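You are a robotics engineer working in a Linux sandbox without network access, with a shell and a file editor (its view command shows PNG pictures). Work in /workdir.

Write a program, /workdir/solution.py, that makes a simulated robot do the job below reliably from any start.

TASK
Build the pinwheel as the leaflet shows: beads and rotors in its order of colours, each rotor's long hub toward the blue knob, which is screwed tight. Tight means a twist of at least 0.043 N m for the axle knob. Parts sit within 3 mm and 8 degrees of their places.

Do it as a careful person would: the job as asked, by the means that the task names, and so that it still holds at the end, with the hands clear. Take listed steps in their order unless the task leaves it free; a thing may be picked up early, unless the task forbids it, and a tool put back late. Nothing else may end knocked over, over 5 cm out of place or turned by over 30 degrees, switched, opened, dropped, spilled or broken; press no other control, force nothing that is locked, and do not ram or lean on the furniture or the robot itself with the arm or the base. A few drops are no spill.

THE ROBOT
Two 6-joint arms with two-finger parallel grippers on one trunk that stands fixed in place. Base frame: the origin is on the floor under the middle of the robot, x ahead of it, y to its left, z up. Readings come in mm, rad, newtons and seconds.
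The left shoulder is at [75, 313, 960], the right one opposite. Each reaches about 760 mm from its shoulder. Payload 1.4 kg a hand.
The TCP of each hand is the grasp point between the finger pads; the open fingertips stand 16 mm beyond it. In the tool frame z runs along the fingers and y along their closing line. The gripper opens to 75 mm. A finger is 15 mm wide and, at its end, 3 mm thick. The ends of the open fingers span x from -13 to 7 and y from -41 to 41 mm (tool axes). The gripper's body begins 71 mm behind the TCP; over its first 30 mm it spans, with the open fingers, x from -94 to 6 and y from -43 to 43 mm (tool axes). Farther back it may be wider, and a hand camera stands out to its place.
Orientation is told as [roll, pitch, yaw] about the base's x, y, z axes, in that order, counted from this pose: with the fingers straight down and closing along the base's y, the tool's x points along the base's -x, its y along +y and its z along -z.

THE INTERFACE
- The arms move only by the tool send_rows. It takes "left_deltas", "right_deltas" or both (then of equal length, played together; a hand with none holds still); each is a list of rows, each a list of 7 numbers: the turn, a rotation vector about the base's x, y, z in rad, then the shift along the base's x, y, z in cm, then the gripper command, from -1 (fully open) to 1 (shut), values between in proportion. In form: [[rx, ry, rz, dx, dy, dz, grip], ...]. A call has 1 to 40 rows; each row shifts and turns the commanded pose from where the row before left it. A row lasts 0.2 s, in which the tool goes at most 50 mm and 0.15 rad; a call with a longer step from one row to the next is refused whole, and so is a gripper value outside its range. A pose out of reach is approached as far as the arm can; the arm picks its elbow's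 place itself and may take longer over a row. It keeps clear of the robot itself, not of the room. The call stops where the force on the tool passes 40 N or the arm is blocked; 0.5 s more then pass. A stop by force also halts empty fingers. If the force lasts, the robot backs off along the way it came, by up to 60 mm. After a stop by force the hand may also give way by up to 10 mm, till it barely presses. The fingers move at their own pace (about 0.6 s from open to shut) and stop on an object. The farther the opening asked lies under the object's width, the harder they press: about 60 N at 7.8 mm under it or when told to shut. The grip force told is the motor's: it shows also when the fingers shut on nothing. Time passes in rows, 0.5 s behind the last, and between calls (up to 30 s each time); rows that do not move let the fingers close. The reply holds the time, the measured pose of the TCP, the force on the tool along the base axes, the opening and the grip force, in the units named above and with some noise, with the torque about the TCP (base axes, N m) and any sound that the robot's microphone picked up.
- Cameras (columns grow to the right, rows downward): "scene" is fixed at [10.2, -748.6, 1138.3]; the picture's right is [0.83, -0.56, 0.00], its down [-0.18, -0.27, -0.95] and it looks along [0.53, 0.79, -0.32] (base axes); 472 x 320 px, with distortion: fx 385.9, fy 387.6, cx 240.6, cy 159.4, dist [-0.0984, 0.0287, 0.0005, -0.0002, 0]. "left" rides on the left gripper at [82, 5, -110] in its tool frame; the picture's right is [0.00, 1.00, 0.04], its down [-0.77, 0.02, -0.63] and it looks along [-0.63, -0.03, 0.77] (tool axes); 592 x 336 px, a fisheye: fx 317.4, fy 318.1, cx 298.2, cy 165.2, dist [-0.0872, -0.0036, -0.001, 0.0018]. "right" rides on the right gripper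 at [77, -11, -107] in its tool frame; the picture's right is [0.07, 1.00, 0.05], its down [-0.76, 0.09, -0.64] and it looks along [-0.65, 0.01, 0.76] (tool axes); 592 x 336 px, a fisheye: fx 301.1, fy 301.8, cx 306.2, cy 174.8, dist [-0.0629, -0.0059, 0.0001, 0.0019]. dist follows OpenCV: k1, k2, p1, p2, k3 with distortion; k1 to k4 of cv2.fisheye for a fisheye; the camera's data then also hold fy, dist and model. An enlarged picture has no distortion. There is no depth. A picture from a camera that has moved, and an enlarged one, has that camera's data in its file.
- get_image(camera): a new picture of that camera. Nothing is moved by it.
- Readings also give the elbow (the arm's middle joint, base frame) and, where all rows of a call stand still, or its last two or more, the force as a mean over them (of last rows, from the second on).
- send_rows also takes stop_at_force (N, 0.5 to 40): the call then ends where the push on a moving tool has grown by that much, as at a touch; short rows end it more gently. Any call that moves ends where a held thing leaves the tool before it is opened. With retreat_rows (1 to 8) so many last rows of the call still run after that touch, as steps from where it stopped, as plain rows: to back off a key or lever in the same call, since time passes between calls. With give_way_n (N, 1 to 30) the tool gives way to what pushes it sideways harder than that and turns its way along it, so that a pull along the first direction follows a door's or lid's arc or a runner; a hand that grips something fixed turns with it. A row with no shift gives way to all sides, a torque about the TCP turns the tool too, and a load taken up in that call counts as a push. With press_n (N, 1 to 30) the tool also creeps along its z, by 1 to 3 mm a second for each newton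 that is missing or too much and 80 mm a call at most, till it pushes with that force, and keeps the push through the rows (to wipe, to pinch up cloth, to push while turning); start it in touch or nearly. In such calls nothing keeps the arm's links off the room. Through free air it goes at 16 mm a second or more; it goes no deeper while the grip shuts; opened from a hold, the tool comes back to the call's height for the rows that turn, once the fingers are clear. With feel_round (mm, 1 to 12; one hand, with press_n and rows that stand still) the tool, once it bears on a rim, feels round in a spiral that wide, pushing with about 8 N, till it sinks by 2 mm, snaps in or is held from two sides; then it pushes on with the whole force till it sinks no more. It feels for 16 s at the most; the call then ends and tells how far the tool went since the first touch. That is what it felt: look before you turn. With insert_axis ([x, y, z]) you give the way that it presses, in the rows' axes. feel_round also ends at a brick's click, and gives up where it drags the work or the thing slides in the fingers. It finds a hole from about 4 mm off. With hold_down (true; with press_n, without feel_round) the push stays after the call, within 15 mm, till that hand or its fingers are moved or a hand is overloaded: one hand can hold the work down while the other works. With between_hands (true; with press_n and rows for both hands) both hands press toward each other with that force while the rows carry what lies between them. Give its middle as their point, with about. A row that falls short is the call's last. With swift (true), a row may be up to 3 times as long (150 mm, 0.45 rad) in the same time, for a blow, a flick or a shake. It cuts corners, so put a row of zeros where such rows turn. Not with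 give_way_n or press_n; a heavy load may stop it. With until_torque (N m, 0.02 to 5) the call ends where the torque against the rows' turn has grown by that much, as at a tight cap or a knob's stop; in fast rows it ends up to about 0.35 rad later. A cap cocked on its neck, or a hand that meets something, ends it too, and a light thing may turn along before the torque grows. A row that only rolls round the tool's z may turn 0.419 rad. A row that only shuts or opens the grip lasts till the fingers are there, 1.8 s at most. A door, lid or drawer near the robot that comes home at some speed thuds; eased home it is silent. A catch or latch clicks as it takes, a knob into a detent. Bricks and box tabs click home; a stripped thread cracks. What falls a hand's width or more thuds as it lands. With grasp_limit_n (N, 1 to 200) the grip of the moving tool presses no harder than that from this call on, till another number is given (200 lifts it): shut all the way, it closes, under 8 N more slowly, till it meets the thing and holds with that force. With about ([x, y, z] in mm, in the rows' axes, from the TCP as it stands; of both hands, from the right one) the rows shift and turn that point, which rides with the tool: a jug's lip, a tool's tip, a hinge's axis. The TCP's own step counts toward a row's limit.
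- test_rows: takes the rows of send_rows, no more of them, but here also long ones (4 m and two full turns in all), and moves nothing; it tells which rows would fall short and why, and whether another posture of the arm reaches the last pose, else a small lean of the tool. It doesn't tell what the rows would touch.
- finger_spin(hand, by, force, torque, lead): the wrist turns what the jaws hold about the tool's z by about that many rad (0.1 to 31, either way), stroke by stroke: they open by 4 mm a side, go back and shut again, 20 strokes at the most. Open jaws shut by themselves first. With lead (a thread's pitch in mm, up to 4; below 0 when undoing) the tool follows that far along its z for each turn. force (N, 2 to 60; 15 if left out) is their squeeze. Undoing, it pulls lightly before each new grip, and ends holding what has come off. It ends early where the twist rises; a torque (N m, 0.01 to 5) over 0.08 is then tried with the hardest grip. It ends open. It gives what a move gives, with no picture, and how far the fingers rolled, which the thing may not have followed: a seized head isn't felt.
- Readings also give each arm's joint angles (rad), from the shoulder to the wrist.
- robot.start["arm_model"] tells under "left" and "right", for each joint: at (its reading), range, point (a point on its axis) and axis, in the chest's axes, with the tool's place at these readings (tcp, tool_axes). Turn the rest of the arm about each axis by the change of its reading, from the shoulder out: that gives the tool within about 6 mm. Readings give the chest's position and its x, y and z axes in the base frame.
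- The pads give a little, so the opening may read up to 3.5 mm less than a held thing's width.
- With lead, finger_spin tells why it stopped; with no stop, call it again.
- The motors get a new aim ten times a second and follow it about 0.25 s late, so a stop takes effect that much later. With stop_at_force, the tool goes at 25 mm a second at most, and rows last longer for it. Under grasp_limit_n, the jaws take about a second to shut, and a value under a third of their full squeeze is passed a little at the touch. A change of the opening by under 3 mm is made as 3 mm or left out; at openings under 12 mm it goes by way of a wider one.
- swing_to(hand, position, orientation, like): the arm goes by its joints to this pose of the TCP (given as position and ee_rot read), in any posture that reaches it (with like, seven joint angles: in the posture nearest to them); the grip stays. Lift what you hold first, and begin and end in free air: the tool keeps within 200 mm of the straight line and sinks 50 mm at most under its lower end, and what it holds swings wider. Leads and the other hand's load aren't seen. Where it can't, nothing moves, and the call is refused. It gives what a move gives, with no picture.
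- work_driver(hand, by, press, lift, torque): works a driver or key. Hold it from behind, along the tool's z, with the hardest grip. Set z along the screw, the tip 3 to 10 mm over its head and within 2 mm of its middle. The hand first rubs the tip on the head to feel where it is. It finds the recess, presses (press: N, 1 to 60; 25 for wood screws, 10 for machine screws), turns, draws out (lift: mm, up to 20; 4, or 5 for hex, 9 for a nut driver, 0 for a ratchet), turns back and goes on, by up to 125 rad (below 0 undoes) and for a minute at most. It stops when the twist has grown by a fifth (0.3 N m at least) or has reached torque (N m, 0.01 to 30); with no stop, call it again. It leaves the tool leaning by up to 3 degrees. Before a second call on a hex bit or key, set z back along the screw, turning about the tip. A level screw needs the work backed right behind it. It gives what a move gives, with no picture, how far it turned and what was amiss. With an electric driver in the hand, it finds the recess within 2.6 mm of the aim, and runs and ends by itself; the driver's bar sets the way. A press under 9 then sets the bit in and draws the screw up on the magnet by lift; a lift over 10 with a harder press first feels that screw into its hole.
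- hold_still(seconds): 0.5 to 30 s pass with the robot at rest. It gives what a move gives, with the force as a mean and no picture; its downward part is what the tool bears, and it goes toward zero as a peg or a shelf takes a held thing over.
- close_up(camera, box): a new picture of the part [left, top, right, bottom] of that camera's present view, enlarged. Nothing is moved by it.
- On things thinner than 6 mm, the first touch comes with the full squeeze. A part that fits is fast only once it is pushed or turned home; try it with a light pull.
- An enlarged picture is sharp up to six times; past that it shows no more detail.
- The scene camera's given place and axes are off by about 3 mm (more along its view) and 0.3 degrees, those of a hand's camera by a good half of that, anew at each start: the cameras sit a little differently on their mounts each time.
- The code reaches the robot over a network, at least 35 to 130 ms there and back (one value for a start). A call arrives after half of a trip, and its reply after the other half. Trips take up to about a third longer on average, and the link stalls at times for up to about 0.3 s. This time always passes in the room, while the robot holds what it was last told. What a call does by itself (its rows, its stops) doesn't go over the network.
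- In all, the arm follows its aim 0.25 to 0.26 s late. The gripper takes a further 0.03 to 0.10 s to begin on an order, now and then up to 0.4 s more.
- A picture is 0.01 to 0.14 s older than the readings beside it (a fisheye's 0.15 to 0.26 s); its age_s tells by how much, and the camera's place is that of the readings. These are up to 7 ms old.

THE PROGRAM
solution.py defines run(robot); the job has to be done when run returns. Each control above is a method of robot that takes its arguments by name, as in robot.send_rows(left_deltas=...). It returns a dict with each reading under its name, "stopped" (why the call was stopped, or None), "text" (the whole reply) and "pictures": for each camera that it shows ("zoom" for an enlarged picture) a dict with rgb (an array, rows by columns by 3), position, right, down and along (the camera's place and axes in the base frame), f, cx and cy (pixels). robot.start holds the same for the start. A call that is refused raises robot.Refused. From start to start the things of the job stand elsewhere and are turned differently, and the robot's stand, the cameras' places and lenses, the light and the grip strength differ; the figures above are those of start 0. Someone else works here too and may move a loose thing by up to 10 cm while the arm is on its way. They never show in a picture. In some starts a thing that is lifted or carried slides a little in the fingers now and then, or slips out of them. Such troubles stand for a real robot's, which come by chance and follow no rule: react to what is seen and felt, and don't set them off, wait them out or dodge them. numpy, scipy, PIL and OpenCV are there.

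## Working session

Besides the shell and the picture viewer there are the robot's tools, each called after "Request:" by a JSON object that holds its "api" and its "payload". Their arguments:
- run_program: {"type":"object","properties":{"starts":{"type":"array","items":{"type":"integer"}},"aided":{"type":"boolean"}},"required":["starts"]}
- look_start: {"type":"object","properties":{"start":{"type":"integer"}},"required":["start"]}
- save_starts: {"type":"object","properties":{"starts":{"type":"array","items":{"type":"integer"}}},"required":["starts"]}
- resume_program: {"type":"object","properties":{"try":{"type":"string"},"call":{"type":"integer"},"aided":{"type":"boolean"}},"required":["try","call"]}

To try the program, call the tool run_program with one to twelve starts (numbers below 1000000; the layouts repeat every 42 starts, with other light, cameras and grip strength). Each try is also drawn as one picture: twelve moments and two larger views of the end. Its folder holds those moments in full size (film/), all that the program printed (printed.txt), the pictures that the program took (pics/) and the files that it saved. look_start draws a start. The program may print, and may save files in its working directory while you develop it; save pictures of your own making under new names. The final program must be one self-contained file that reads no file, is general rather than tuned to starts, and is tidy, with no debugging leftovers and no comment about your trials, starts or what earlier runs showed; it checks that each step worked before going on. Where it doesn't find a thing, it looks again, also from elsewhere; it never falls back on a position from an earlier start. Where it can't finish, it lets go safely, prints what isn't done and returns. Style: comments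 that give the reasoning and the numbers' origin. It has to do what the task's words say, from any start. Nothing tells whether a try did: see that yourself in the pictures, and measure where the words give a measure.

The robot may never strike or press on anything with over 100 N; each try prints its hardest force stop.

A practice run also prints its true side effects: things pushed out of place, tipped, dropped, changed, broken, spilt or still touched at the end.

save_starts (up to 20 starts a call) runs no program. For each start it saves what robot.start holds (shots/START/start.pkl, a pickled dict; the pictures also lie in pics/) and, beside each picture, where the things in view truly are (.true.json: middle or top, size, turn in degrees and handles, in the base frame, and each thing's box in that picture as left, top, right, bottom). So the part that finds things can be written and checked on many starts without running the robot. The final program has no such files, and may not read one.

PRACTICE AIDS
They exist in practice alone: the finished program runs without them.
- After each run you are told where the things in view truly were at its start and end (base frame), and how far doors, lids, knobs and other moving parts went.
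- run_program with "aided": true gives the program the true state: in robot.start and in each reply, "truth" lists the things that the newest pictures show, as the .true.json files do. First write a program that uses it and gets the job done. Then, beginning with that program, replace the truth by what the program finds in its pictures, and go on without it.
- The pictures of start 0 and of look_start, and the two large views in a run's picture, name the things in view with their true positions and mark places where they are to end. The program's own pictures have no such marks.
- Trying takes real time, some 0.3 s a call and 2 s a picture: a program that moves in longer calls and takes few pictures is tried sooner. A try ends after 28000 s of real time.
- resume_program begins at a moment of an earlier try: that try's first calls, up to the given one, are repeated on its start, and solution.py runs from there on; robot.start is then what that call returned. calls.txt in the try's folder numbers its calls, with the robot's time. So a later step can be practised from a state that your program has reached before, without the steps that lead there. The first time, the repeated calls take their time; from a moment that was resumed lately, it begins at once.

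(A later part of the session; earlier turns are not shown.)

View /tmp/m.jpg

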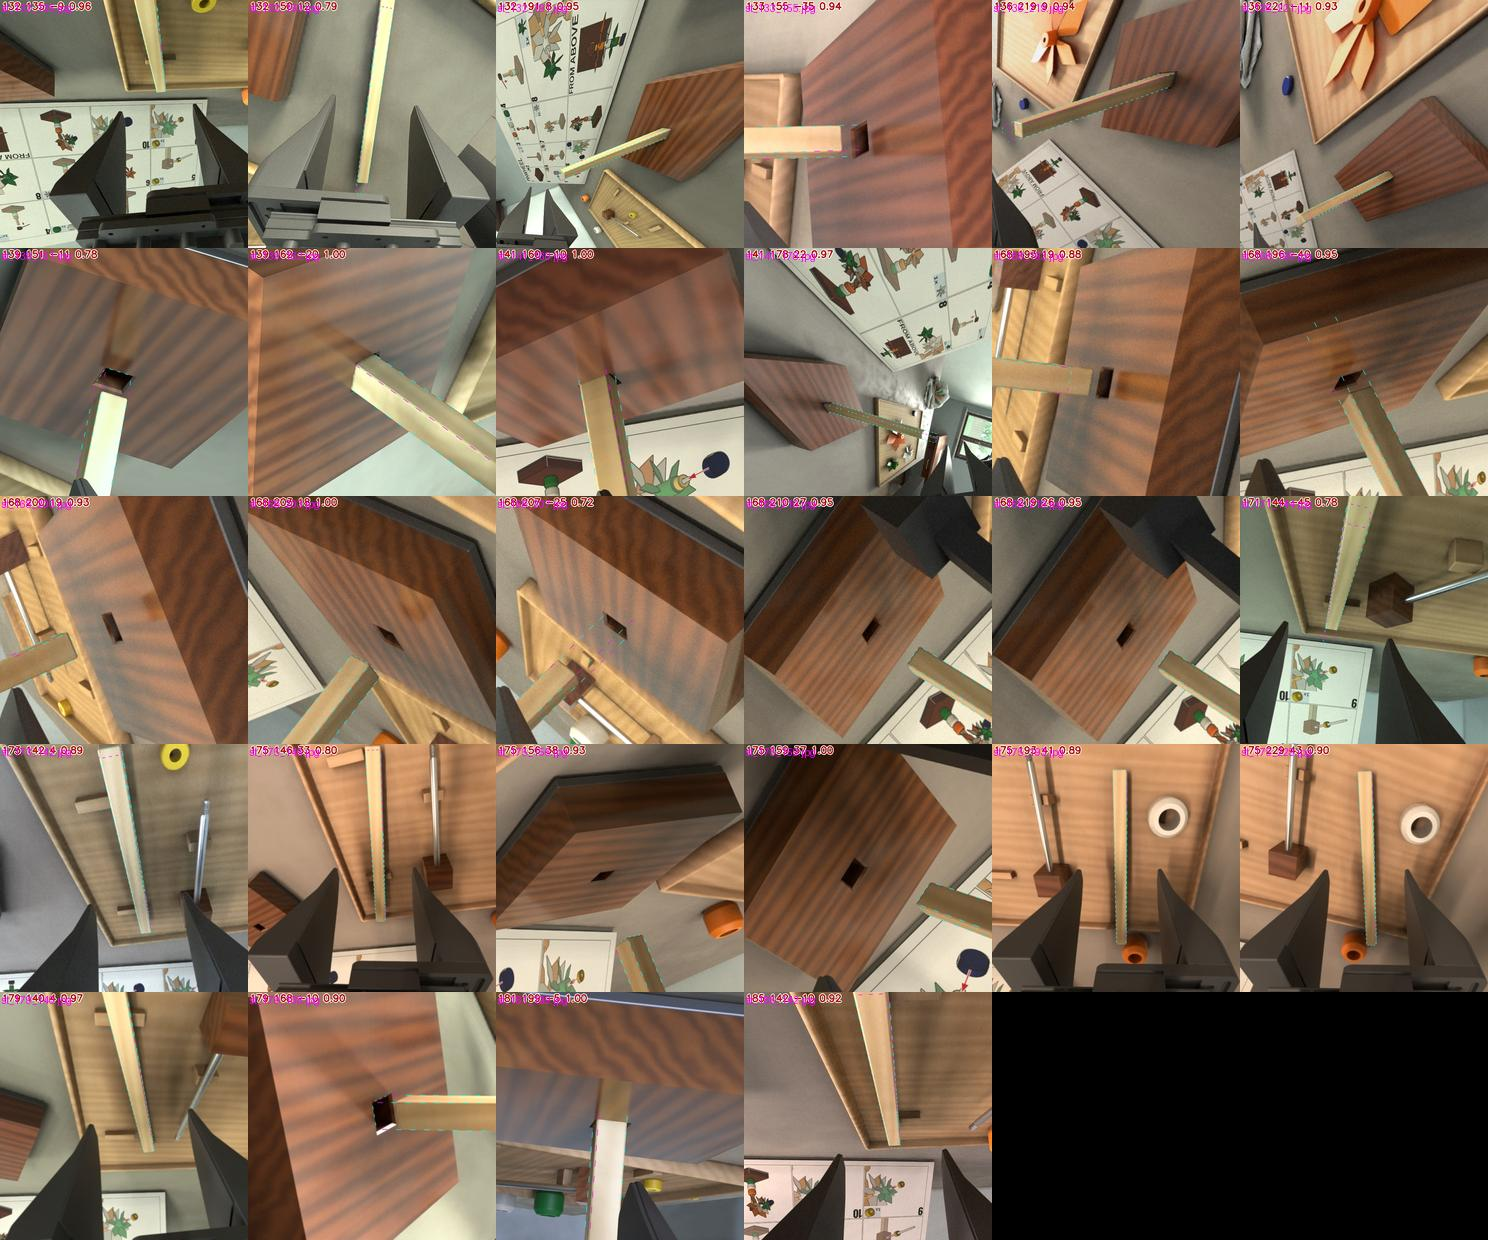

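```bash
cd /workdir && wc -l src/*.py dev/*.py && cat src/d_things.py
```

```text
   174 src/a_geom.py
   114 src/b_view.py
   126 src/c_fit.py
   417 src/d_things.py
   286 src/e_arm.py
   189 src/f_room.py
   162 src/g_calibrate.py
   156 src/h_handle.py
   369 src/i_join.py
   144 src/j_survey.py
   126 src/k_build.py
    43 dev/aid.py
    12 dev/e0.py
    35 dev/e1.py
    56 dev/e2.py
    65 dev/e3.py
    16 dev/e4.py
    61 dev/e5.py
    36 dev/e6.py
    17 dev/e7.py
    22 dev/e8.py
     9 dev/e9.py
    76 dev/full.py
    81 dev/hooks.py
    16 dev/j1.py
    12 dev/j2.py
    10 dev/k91.py
    12 dev/knob2.py
    15 dev/p1.py
     4 dev/p2.py
    10 dev/rep.py
    26 dev/s1.py
  2897 total


# ---------------------------------------------------------------- the things
# Sizes are measured from close-ups, for a kit of scale 1; the kit's real scale comes out of the
# calibration. Each part's origin is the middle of the face that goes on first, with z
# pointing into the part, so every part is fitted by a move along its own -z.

# How a colour differs from its likely surroundings, in the terms of colour_axes.
CUES = {"green": (0, -1, 0.2), "orange": (0, 1, 0.5), "white": (1, -0.6, -0.6), "yellow": (0, 0, 1),
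        "blue": (0, -0.3, -1), "brown": (-1, 1, 0), None: (0, 0, 0)}
# The last two of those axes for each plastic at its palest. Glare makes orange as good as yellow.
TINTS = {"green": (-0.35, 0.4), "orange": (0.2, 0.5), "yellow": (0.2, 0.5), "white": (0, 0.08), "blue": (0, -0.34)}

# How far the tool may lean in a grip at the table: one way the fingers' heels come down to it,
# the other way the camera.
LEANS = np.array([-32, -26, -20, -14, -7, 0, 10, 20, 28, 35, 41, 46, 49]) * DEG


def lathe(pose, profile, eye, cue=ANY, n=20):
    """The edges of a convex turned body. profile lists (radius, height) from the rim of the
    bore in the bottom round to that in the top; a radius of 0 means no bore."""
    e = pose.inv()(eye)
    r, z = np.transpose(profile)
    out, up = unit(np.c_[np.diff(z), -np.diff(r)]).T
    turn = (np.arange(n)[:, None] + ALONG) * 2 * np.pi / n
    spokes = direction(turn)
    facing = out[:, None] * (spokes[:, 2] @ e - r[:-1, None]) + (up * (e[2] - z[:-1]))[:, None] > 0
    edges = []
    for i in np.flatnonzero(r):
        ring = pose(spokes * r[i] + z[i] * Z)
        if i in (0, len(r) - 1):
            edges.append((ring, facing[-1], DARKER) if i else (ring, facing[0], -DARKER))
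        else:
            edges.append((ring, 1 * facing[i] + facing[i - 1], np.outer(1.0 * facing[i] - facing[i - 1], cue)))
    for i in np.flatnonzero(np.diff(z) > 2):
        graze = (r[i] - up[i] * (e[2] - z[i]) / out[i]) / (np.hypot(e[0], e[1]) + 1e-9)
        for side in (1, -1):
            spoke = direction(heading(e) + side * np.arccos(np.clip(graze, -1, 1)))
            edges.append(line(pose(spoke * r[i] + z[i] * Z), pose(spoke * r[i + 1] + z[i + 1] * Z),
                              int(2.2 * np.sqrt(z[i + 1] - z[i])), abs(graze) < 1, side * np.array(cue)))
    return edges


def cuboid(pose, half, height, rounding, eye, cue=ANY, across=5, up=5):
    """The edges of an upright square prism, half as wide as given."""
    h, low, high = half - rounding, rounding, height - rounding
    edges = []
    for k in range(4):
        side = pose @ Pose(rot(Z, k * np.pi / 2))
        e = side.inv()(eye)
        for a, b, n, next_face in (((h, h, high), (h, -h, high), across, Z), ((h, -h, low), (h, h, low), across, -Z),
                                   ((h, h, low), (h, h, high), up, Y)):
            facing, beyond = (e - a) @ X > 0, (e - a) @ next_face > 0
            way = 1.0 * facing - beyond
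            out = rounding * unit(way * np.cross(np.subtract(b, a), e - a) if way else X + next_face)
            edges.append(line(side(a + out), side(b + out), n, 1 * facing + beyond, way * np.array(cue)))
    return edges


def ring(radius, height, n=24, turn=0.0):
    return direction(turn + np.arange(n) * 2 * np.pi / n) * radius + height * Z


def border(half_x, half_y, height, off, nx, ny):
    """Points just inside a rectangle's sides, and their partners just outside."""
    x, y = (np.linspace(off - half, half - off, n) for half, n in ((half_x, nx), (half_y, ny)))
    on = np.vstack([np.outer(x, X) + half_y * Y, np.outer(y, Y) + half_x * X])
    out = np.repeat([Y, X], [nx, ny], 0) * off
    return [np.vstack([p, -p]) + height * Z for p in (on - out, on + out)]


class Thing:
    scale = 1.0     # of the whole kit
    sides = 36      # as good as round
    squeeze = 30    # N
    stroke = 0, 0   # how far the hand must be able to turn it in its place, back and on
    colour = None
    turns, spans = (0.0,), (None,)  # the turns about the upright and the sizes in which it is looked for
    raised = 3.0    # how far over the table it is looked for: parts lie on it or in a tray
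    swell = 0.0     # by what share blur and shine may change its width in a picture
    roughness = 1.2     # by how many pixels its edges may miss the outline in a close-up
    # How far it may be off its believed pose, in its own axes: where it lies, and in the fingers.
    lying_spread, held_spread = (2.5, 2.5, 0.7, 0.005, 0.005, 0), (3, 3, 3, 0.03, 0.03, 0)
    sights = -0.1, 0.6  # from where its fitting is best watched: sines of the angle over the host's mouth

    def __init__(self, pose, colour=None):
        self.pose = pose
        self.colour = colour or self.colour
        self.cue = np.array(CUES[self.colour], float)

    def __str__(self):
        return f"{self.colour or 'wooden'} {type(self).__name__.lower()}"

    width = property(lambda self: 2 * self.radius * self.scale)

    def spins(self):
        """The turns about its z after which it fits its place as before."""
        return Pose(rot(Z, np.arange(self.sides) * 2 * np.pi / self.sides))

    def alike(self, pose):
        """The poses that mean the same as this one where it lies."""
        return pose @ self.spins()

    def resting(self):
        """Its pose when it lies ready on the origin."""
        return Pose()

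    def lies(self):
        """The poses in which it may be found there, the likeliest first."""
        return [self.resting()]

    def plugged(self):
        """A copy of the part that looks as it does on its host."""
        return copy.copy(self)

    def points(self, pose=None):
        return (pose or self.pose)(np.vstack(self.bodies()) * self.scale)

    def focus(self):
        """What a close-up of it has to take in."""
        return self.pose(self.bodies()[0] * self.scale)

    def solids(self, pose=None):
        return [hull((pose or self.pose)(body * self.scale)) for body in self.bodies()]

    def fit(self, views, spread, wobble=0.0, pivot=Pose()):
        """The fit of its outline, from its believed pose; the spread is about the pivot, in its own
        frame. Each view may be off sideways by wobble. The new pose, and how far the outline lies
        off it in each view, are kept in the fit."""
        def pose(x):
            return self.pose @ pivot.nudged(x) @ pivot.inv()

        def shift(x, view):
            return view.pose.R[:, :2] @ x[7 + 2 * views.index(view):][:2]

        def outline(x, view):
            return self.edges(pose(x).shifted(shift(x, view)) @ Pose(np.diag(1 + x[6] * (X + Y))), view.pose.p)

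        fit = Fit(outline, [*spread, self.swell] + [wobble] * 2 * len(views), views, self.roughness)
        fit.pose, fit.shifts = pose(fit.x), [shift(fit.x, view) for view in views]
        return fit

    def is_seen(self, fit, views):
        """The thing itself gives shares of 0.6 to 1, and anything else hardly 0.5."""
        return fit.share > 0.55 and min(fit.shares) > 0.45

    def grips(self):
        """Poses of the tool in its frame, and what speaks against each. The fingers come from its
        top, leaning about their closing line, and end grip_height over its bottom."""
        x = 5 * np.sin(LEANS)
        height = self.grip_height + (6 - abs(x)) * abs(np.sin(LEANS))
        grips = Pose(rot(Y, np.pi - LEANS), np.outer(height, Z)) @ Pose(p=-np.outer(x, X) - 16 * Z)
        return grips, LEANS ** 2


class Turned(Thing):
    swell = 0.012

    def __init_subclass__(cls):
        cls.radius, cls.height = np.max(cls.profile, 0)

    def edges(self, pose, eye):
        """A white side in the shade may be darker than what is behind it."""
        return lathe(pose, np.array(self.profile) * self.scale, eye, ANY if self.colour == "white" else self.cue)

    def plugged(self):
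        """Its bore is filled, and other colours are behind it."""
        part = super().plugged()
        part.profile, part.cue = ((0, 0), *self.profile[1:-1], (0, self.height)), ANY
        return part

    def is_seen(self, fit, views):
        """Parts of one shape differ in their colour only. Top or side may glare, but not both."""
        tints = []
        for view in views:
            facing = heading(fit.pose.inv()(view.pose.p)) + np.linspace(-0.9, 0.9, 24)
            for spots in ring(0.75 * self.radius, self.height), 0.85 * self.radius * direction(facing) + 0.7 * self.height * Z:
                tints.append(np.median(colour_axes(view.sample(view.project(fit.pose(spots * self.scale)))), 0)[1:])
        tint = max(tints, key=norm)
        return super().is_seen(fit, views) and min(TINTS.values(), key=lambda t: norm(t - tint)) == TINTS[self.colour]

    def bodies(self):
        return [drum(self.radius, 0, self.height)]

    def marks(self):
        return [(ring(0.7 * self.radius, 0.75 * self.height), ring(self.radius + 5, 0.75 * self.height), self.cue)]


class Bead(Turned):
    profile = (8.78, 0), (12.55, 0), (16.4, 6.15), (16.4, 22.8), (12.55, 28.95), (8.78, 28.95)
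    grip_height = 7.0


class Spacer(Turned):
    colour = "yellow"
    profile = (3.28, 0), (6.9, 0), (7.7, 0.8), (7.7, 8.05), (6.9, 8.85), (3.28, 8.85)
    grip_height, sights = 1.2, (-0.6, -0.05)

    def marks(self):
        """Yellower, but not redder as orange is."""
        return [(inner, outer, (0, -0.7, 1)) for inner, outer, _ in super().marks()]


class Knob(Turned):
    colour, stroke, roughness = "blue", (-30 * DEG, 60 * DEG), 3     # it is ribbed
    profile = (2.5, 0), (11.6, 0), (12.9, 1.5), (12.55, 12.4), (11.55, 13.4), (0, 13.4)
    grip_height, sights = 2.5, (-0.52, -0.12)


class Rotor(Turned):
    profile = (3.28, 0), (8.9, 0), (9.65, 0.75), (9.65, 24.4), (8.9, 25.15), (3.28, 25.15)
    grip_height = 13.5      # just over the blades' roots
    sights = -0.75, -0.33   # from the side, the blades hide the hub's end
    span, spans = 67.0, (38.0, 52.5, 67.0)      # radius over the blades; the largest until it is measured
    turns = np.arange(0, 60, 5) * DEG
    lying_spread = 2.5, 2.5, 1, 0.04, 0.04, 0   # a blade may lie on a rim

    def edges(self, pose, eye):
        """The near end of the hub. Blades of the same colour lie behind it and hide the rest."""
        k = self.scale
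        if dot(eye - pose.p, pose.z) > 0:
            pose = pose @ Pose(rot(X, np.pi), self.height * k * Z)
        return lathe(pose, np.array(self.profile) * k, eye)[:3 if self.profile[0][0] else 2]

    def bodies(self):
        return [drum(self.radius, 0, self.height), drum(self.span, 0, 13)]

    def marks(self):
        """Each of the six blades against the gap at its side and the ground beyond its tip."""
        inner = [ring(r * self.span * self.scale, 7, 6) for r in (0.5, 0.8, 0.88)]
        outer = [ring(r * self.span * self.scale, 7, 6, turn * DEG) for r, turn in ((0.8, 30), (1.15, 0), (1.08, 0))]
        return [(np.vstack(inner), np.vstack(outer), self.cue)]


class Stick(Thing):
    sides, squeeze = 4, 60
    radius, height, swell = 5.75, 183.25, 0.02
    # Its rounded edges show its roll only to 3 degrees; the pads and the hole set it better than that.
    lying_spread, held_spread = (2, 2, 2.5, 0.015, 0.02, 0), (3, 3, 3, 0.03, 0.03, 0)
    standing_spread, sights = (1, 1, 0.7, 0.012, 0.012, 0), (0.25, 0.8)
    turns = np.arange(0, 180, 2.5) * DEG

    def marks(self):
        return [(*border(self.height * self.scale / 2, self.radius, 16, 3.5, 14, 4), (1, -1, 0))]

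    def alike(self, pose):
        """With its x side up, and either end as its bottom."""
        pose = (pose @ self.spins())[(pose @ self.spins()).x[:, 2].argmax()]
        return pose @ Pose(rot(X, [0, np.pi]), [0 * Z, self.height * self.scale * Z])

    def resting(self):
        return Pose(rot(Y, -np.pi / 2), np.array([self.height / 2, 0, self.radius]) * self.scale)

    def mouth(self, pose=None):
        return (pose or self.pose) @ Pose(p=self.height * self.scale * Z)

    def edges(self, pose, eye):
        return cuboid(pose, self.radius * self.scale, self.height * self.scale, 0.7, eye, across=3, up=30)

    def fit(self, views, spread, *more):
        """Its long edges fit wherever it is along its length, and any edge across it may pass for its
        end. So after a middling fit, places all along are weighed by their hits less their misses."""
        fit = super().fit(views, spread, *more)
        if fit.share > 0.95 or spread[2] < 1:
            return fit
        shifts, narrow = np.arange(-100, 101, 5), (*spread[:2], 1.5, *spread[3:])
        fits = [fit] + [Thing.fit(Stick(self.pose @ Pose(p=shift * Z)), views, narrow, *more) for shift in shifts]
        return fits[np.argmax([f.count * (2 * f.share - 1) for f in fits] - np.r_[0, 2 + abs(shifts) / 25])]

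    def bodies(self):
        return [corners((-self.radius, -self.radius, 0), (self.radius, self.radius, self.height))]

    def grips(self):
        """Across its x side, with the camera toward either end; the fingers stop short of its far side."""
        lean, end, height = (a.ravel() for a in np.meshgrid(LEANS, (0, np.pi), (55, 85, 115, 150)))
        across = Pose(rot(Y, np.pi / 2) @ rot(Z, end), np.outer(height, Z) + np.outer(6 * abs(np.sin(lean)) - 5.3, X))
        return across @ Pose(rot(Y, np.pi - lean)) @ Pose(p=-16 * Z), lean ** 2 + abs(height - 85) / 100


class Block(Thing):
    """The axle block; its axle runs along x."""
    sides, squeeze, colour = 1, 60, "brown"
    radius, height = 12.57, 28.95
    axle_height, axle_end, grip_height = 18.6, 115.5, 7.0
    lying_spread, held_spread = (2.5, 2.5, 0.7, 0.005, 0.015, 0.02), (3, 3, 3, 0.03, 0.03, 0.02)
    standing_spread = 2.5, 2, 0.7, 0.01, 0.015, 0.015
    bare = shaft = 102.9    # how much of the axle no part covers yet, and its whole length
    thread = (0, -9), (2.35, -9), (2.35, -1.2), (1.3, 0), (0, 0)
    turns = np.arange(0, 360, 3) * DEG

    def marks(self):
        """Even where its top glares, the cube is more purple than the tray's wood, and the steel is bluer."""
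        axle = np.repeat(np.outer(np.linspace(20, 110, 10), X), 2, 0) + 20 * Z
        return [(ring(7, 24), ring(22, 24), (-0.3, 1, -1)), (axle, axle + np.outer([7, -7] * 10, Y), (0, -0.5, -1))]

    def resting(self):
        """Off its fork it tips over the cube's edge until the axle's end is down."""
        edge = Pose(p=self.radius * self.scale * X)
        return edge @ Pose(rot(Y, 8.7 * DEG)) @ edge.inv()

    def lies(self):
        return [Pose(), self.resting()]

    def focus(self):
        return self.points()

    def mouth(self, pose=None):
        return (pose or self.pose) @ Pose(rot(Y, np.pi / 2), np.array([self.axle_end, 0, self.axle_height]) * self.scale)

    def edges(self, pose, eye):
        k, tip = self.scale, self.mouth(pose)
        shaft = np.array([(0, -self.bare), (2.85, -self.bare), (2.85, -10.5), (0, -10.5)])
        return (cuboid(pose, self.radius * k, self.height * k, 0.3, eye, self.cue)
                + lathe(tip, np.array(self.thread) * k, eye, n=10)[2:] + lathe(tip, shaft * k, eye)[2:])

    def is_seen(self, fit, views):
        """By cube and thread alone: the polished shaft mirrors the tray, and may not show against it."""
        ends = Block(fit.pose)
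        ends.bare = 11
        return super().is_seen(ends.fit(views, np.zeros(6), 0.7), views)

    def bodies(self):
        return [corners((-self.radius, -self.radius, 0), (self.radius, self.radius, self.height)),
                corners((0, -2.9, self.axle_height - 2.9), (self.axle_end, 2.9, self.axle_height + 2.9))]

    def grips(self):
        """By the two sides that run along the axle."""
        grips, costs = super().grips()
        twice = np.tile(np.arange(len(costs)), 2)
        return Pose(rot(Z, np.repeat([0, np.pi], len(costs)))) @ grips[twice], costs[twice]


class Foot(Thing):
    """Its origin is the mouth of its hole."""
    sides, colour = 4, "brown"
    radius, height, wood, hole = 53.0, 30.85, 24.7, 6.55
    standing_spread = 2, 2, 0.3, 0.002, 0.002, 0.02
    turns = np.arange(0, 90, 10) * DEG

    def resting(self):
        return Pose(p=self.height * self.scale * Z)

    def marks(self):
        """Redder and darker, but not yellower, than what is round it."""
        return [(*border(self.radius, self.radius, 20, 20, 6, 6), (-0.2, 1, -0.5))]

    def mouth(self, pose=None):
        return pose or self.pose

    def edges(self, pose, eye):
        w, h, a = np.array([self.radius, self.wood, self.hole]) * self.scale
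        edges = []
        for k in range(4):
            side = pose @ Pose(rot(Z, k * np.pi / 2))
            e = side.inv()(eye)
            edges += [line(side([w, -w, 0]), side([w, w, 0]), 12, True, ANY if e[0] > w else (-0.3, 1, 0)),
                      line(side([w, w, -h]), side([w, w, 0]), 3, e[0] > w or e[1] > w),
                      line(side([w, -w, -h]), side([w, w, -h]), 4, e[0] > w + 30, (0, 1, 0)),
                      line(side([a, -a, 0]), side([a, a, 0]), 2, e[0] > 0, DARKER)]
        return edges

    def bodies(self):
        return [corners((-self.radius, -self.radius, -self.height), (self.radius, self.radius, 0))]


class Tray(Thing):
    """Its origin is on the table. It isn't part of the kit, and has its own size."""
    scale, raised, swell = 1.0, 0.0, 0.03
    height, floor, wall = 15.0, 5.0, 6.5
    span, spans = 140.0, range(116, 170, 8)     # half its width
    lying_spread, turns = (4, 4, 1, 0, 0, 0.025), np.arange(-45, 45, 3) * DEG

    def marks(self):
        return [(*border(self.span, self.span, self.height, 10, 10, 10), (0, 0.5, 1))]

    def edges(self, pose, eye):
        """Fits settle 1.5 mm inside the rim's outer face."""
        return cuboid(pose, self.span - 1.5, self.height, 0.5, eye, (0, 0.5, 1), across=20, up=1)

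    def holds(self, points):
        return np.abs(self.pose.inv()(points)[..., :2]).max(-1) < self.span

    def bodies(self):
        rim = corners((self.span - self.wall, -self.span, 0), (self.span, self.span, self.height))
        return [rim @ rot(Z, k * np.pi / 2) for k in range(4)]


class StickTray(Tray):
    def bodies(self):
        """It also has a fork for the axle and two rests for the stick."""
        rests = (-0.15, -0.2, 10, 20), (0.48, -0.7, 15, 12), (-0.46, -0.7, 15, 12)
        return super().bodies() + [corners((-4, -half, 0), (4, half, top)) + self.span * (x * X + y * Y) for x, y, half, top in rests]


class Leaflet(Thing):
    """Its origin is on the table, under the middle of its lower edge. It leans back along x."""
    scale, raised, colour = 1.0, 0.0, "white"
    lying_spread, turns = (5, 5, 1.5, 0.003, 0.005, 0.04), np.arange(-40, 41, 2) * DEG
    sheet = Pose(rot(Z, -np.pi / 2) @ rot(X, 60 * DEG), 5 * Z)  # x to the reader's right, y up the page
    beads = (50, 211), (50, 227), (50, 243)     # in step 3, from the bottom up
    rotors = (-11, 174), (90, 174), (191, 174)  # the parts lists of steps 6, 7 and 8

    def on_sheet(self, places, pose=Pose()):
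        return (pose @ self.sheet)(np.c_[places, np.zeros(len(places))])

    def marks(self):
        """Drawings of the foot and the knob, against the blank paper beside them."""
        spots = {21: ((40, 20), (64, 85)), 38: ((-60, -80), (-60, -90)), 70: ((138, 117), (164, 186)), 85: ((-11, -45), (-11, 12)),
                 107: ((-58, -80), (-38, -15), (43, 20), (63, 85))}
        return [(*(self.on_sheet([(x, y) for x in xs]) for xs in zip(*pairs)), DARKER) for y, pairs in spots.items()]

    def edges(self, pose, eye):
        ends = self.on_sheet([(-210.4, 0), (210.4, 0), (210.4, 300.4), (-210.4, 300.4)], pose)
        return [line(a, b, 30) for a, b in zip(ends, np.roll(ends, -1, 0))]

    def bodies(self):
        return [np.vstack([corners((0, -211, 0), (194, 211, 5)), corners((148, -211, 265), (155, 211, 266))])]
```

```bash
cd /workdir && cat src/c_fit.py && cat /tmp/t6.py
```

```text
# ---------------------------------------------------------------- fitting outlines to pictures
#
# An outline is a list of edges. An edge is (pieces, seen, cue): pieces are short runs of five
# points each, seen tells how many of each piece's two faces look at the camera (2: a crease,
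# which may be too faint to find), and cue is the way that the colour is expected to change from
# the outside to the inside (ANY: any way). Edges run anticlockwise round their inside.

ALONG = np.linspace(0.1, 0.9, 5)
ANY, DARKER = np.zeros(3), np.array([-1.0, 0, 0])


def line(a, b, n, seen=True, cue=ANY):
    t = ((np.arange(n)[:, None] + ALONG) / n)[..., None]
    return np.asarray(a) * (1 - t) + np.asarray(b) * t, np.broadcast_to(seen, n), cue


class Probe:
    """What one view shows across each piece of an outline, and how the pieces move in it
    when the parameters change (in units of their spread)."""

    def __init__(self, view, outline, x, spread, most):
        def pixels(at):
            edges = outline(at, view)
            return view.project(np.concatenate([e[0] for e in edges])), edges

        u, edges = pixels(x)
        cue = np.concatenate([np.broadcast_to(e[2], (len(e[0]), 3)) for e in edges])
        run = u[:, -1] - u[:, 0]
        seen = np.concatenate([e[1] for e in edges])
        keep = (seen > 0) & view.inside(u, 3).all(1) & (np.hypot(*run.T) > 0.5)
        keep &= ~view.hidden(np.concatenate([e[0][:, 2] for e in edges]))
        u, cue, self.plain = u[keep], cue[keep], seen[keep] == 1
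        self.u, self.normal = u, unit(run[keep]) @ np.array([[0.0, -1.0], [1.0, 0.0]])
        self.slope = np.zeros((len(u), len(x)))
        for i in np.flatnonzero(spread):
            moved = pixels(x + 0.01 * spread * np.eye(len(x))[i])[0][keep]
            self.slope[:, i] = ((moved - u)[:, 2] * self.normal).sum(1) / 0.01
        self.reach = most
        self.strength = np.zeros((len(u), 2 * most + 1))
        self.sharp = self.strength
        if not len(u):
            return
        across = np.arange(-most, most + 1)[:, None]
        rgb = view.sample(u[:, :, None] + across * self.normal[:, None, None]).mean(1)
        change = ndimage.gaussian_filter1d(colour_axes(rgb), 1.0, axis=1, order=1) * [1, 1.5, 1.5]
        size = np.linalg.norm(change, axis=2)
        agree = np.einsum("nwc,nc->nw", change, cue) / (size * np.linalg.norm(cue, axis=1)[:, None] + 1e-9)
        size = size * np.where(cue.any(1)[:, None], np.clip(4 * agree, 0, 1), 1)
        # Saturating, so that one glaring edge of something else can't outvote many faint true ones.
        self.strength = size / (size + 0.04)
        self.sharp = np.linalg.norm(ndimage.gaussian_filter1d(rgb, 1.0, axis=1, order=1), axis=2)

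    def nearest(self, width):
        """For each piece: how far off the best edge near it is (pixels), and its strength."""
        s, n = self.sharp, np.arange(len(self.u))
        offset = np.arange(1 - self.reach, self.reach)
        peak = (s[:, 1:-1] >= s[:, :-2]) & (s[:, 1:-1] > s[:, 2:])
        merit = peak * self.strength[:, 1:-1] * np.exp(-0.5 * (offset / width) ** 2)
        k = merit.argmax(1)
        a, b, c = s[n, k], s[n, k + 1], s[n, k + 2]
        fine = np.clip(0.5 * (c - a) / np.maximum(2 * b - a - c, 1e-6), -0.5, 0.5)
        return offset[k] + fine, (peak * self.strength[:, 1:-1])[n, k]


def search(probes, offset):
    """The change of parameters that lays most pieces on edges: random trials, narrowed round
    the best ones while the edges' blur is taken back."""
    strength = np.concatenate([p.strength for p in probes])
    slope = np.concatenate([p.slope for p in probes])
    reach, rows = probes[0].reach, np.arange(len(slope))
    random = np.random.default_rng(0)
    # Directions of the parameters, ranked by how many pixels they move the outline.
    _, gain, ways = np.linalg.svd(np.vstack([slope / np.sqrt(len(slope)), 1e-6 * np.eye(slope.shape[1])]),
                                  full_matrices=False)
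    best = np.zeros((1, slope.shape[1]))
    blur = max(gain[0] / 4, 1.0)
    step = np.ones(len(gain))
    for blur in np.r_[np.geomspace(blur, 1.0, 6), 1.0]:
        shape = -np.abs(np.arange(-int(2 * blur), int(2 * blur) + 1)) / (4 * blur)
        soft = ndimage.grey_dilation(strength, structure=shape[None], mode="constant")
        trials = best[random.integers(len(best), size=2500)] + (random.normal(size=(2500, len(gain))) * step) @ ways
        trials = np.vstack([best, trials])
        at = np.clip(np.rint(trials @ slope.T).astype(int) + reach, 0, 2 * reach)
        score = soft[rows, at].mean(1) - 0.004 * ((trials + offset) ** 2).sum(1)
        best = trials[np.argsort(-score)[:40]]
        step = np.minimum(0.5, 0.6 * blur / gain)
    return best[0]


class Fit:
    """Fits outline(x, view) to the views, from x = 0 with the given spread per parameter.
    Gives x, and the share of the plain pieces that lie within so many pixels of an edge."""

    def __init__(self, outline, spread, views, within):
        spread, d = np.asarray(spread, float), np.zeros(len(spread))

        def probe(most):
            return [Probe(v, outline, d * spread, spread, most) for v in views]

        self.x, self.share, self.shares, self.score = d, 0.0, [0.0] * len(views), 0.0
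        self.probes = probe(2)
        slope = np.concatenate([p.slope for p in self.probes])
        self.count = len(slope)
        if self.count < 6:
            return
        most = int(np.clip(3 * norm(slope).max(), 8, 200))
        for _ in range(2):
            d = d + search(probe(most), d)
        for width in (2.5, 1.5, 1.2):
            self.probes = probe(8)
            slope = np.concatenate([p.slope for p in self.probes])
            off, strength = (np.concatenate(a) for a in zip(*[p.nearest(width) for p in self.probes]))
            step = np.zeros(len(d))
            for scale in (2 * width, width, 0.6 * width, 0.5 * width):
                weight = 8 * strength / (1 + ((off - slope @ step) / scale) ** 2) ** 2
                normal = slope.T @ (slope * weight[:, None]) + np.eye(len(d))
                step = np.linalg.solve(normal, slope.T @ (weight * off) - d)
            d = d + step
        on_edge = (np.abs(off - slope @ step) < within) & (strength > 0.2)
        self.x = d * spread
        self.on_edge = np.split(on_edge, np.cumsum([len(p.u) for p in self.probes])[:-1])
        self.shares = [hit[p.plain].sum() / max(p.plain.sum(), 6) for hit, p in zip(self.on_edge, self.probes)]
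        plain = np.concatenate([p.plain for p in self.probes])
        self.share, self.score = on_edge[plain].sum() / max(plain.sum(), 6), (on_edge * strength).sum() / max(len(on_edge), 1)
exec(open('/workdir/tools/lib.py').read())
ims=[]; n=0
for d in sorted(glob.glob('/workdir/runs/05[56]_start*'))[int(sys.argv[1])::2]:
    run=os.path.basename(d); L=pickle.load(open(d+'/log.pkl','rb')); room=load_cp(run,'s0')
    s1=[int(l[1:4]) for l in open(d+'/log.txt') if 'CHECKPOINT s1\n' in l]; s1=s1[0] if s1 else 230
    F=sorted([f for f in glob.glob(d+'/pics/*.png') if '/000_' not in f],key=lambda f:int(os.path.basename(f).split('_')[0]))
    for e,f in zip(L['views'],F):
        if 'wooden stick' not in e['fits'] or e['n']>s1: continue
        R,p,share=e['fits']['wooden stick']; n+=1
        if share>0.95 or share<0.55: continue
        j=json.load(open(f[:-3]+'json')); j['rgb']=np.array(Image.open(f).convert('RGB')); v=View(j); v.pose=Pose(e['R'],e['p']); v.screens=e['screens']+room.things[0].solids()
        s=Stick(Pose(R,p)); t=time.time(); fit=s.fit([v],s.lying_spread if abs(R[2,2])<0.5 else s.held_spread,0.3); dz=s.pose.inv()(fit.pose.p)[2]
        print(run[-3:],e['n'],'L' if abs(R[2,2])<0.5 else 'H','%.2f %.2f %.0f'%(share,fit.share,dz),end='\n' if abs(dz)>4 else ' | ')
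        if abs(dz)>4: cv2.imwrite(f'/tmp/st_{run[-3:]}_{e["n"]}.jpg',overlay(v,fit,0,f'{run[-3:]} {e["n"]} {dz:.0f}')[...,::-1])
print(n,time.time()-t)
```

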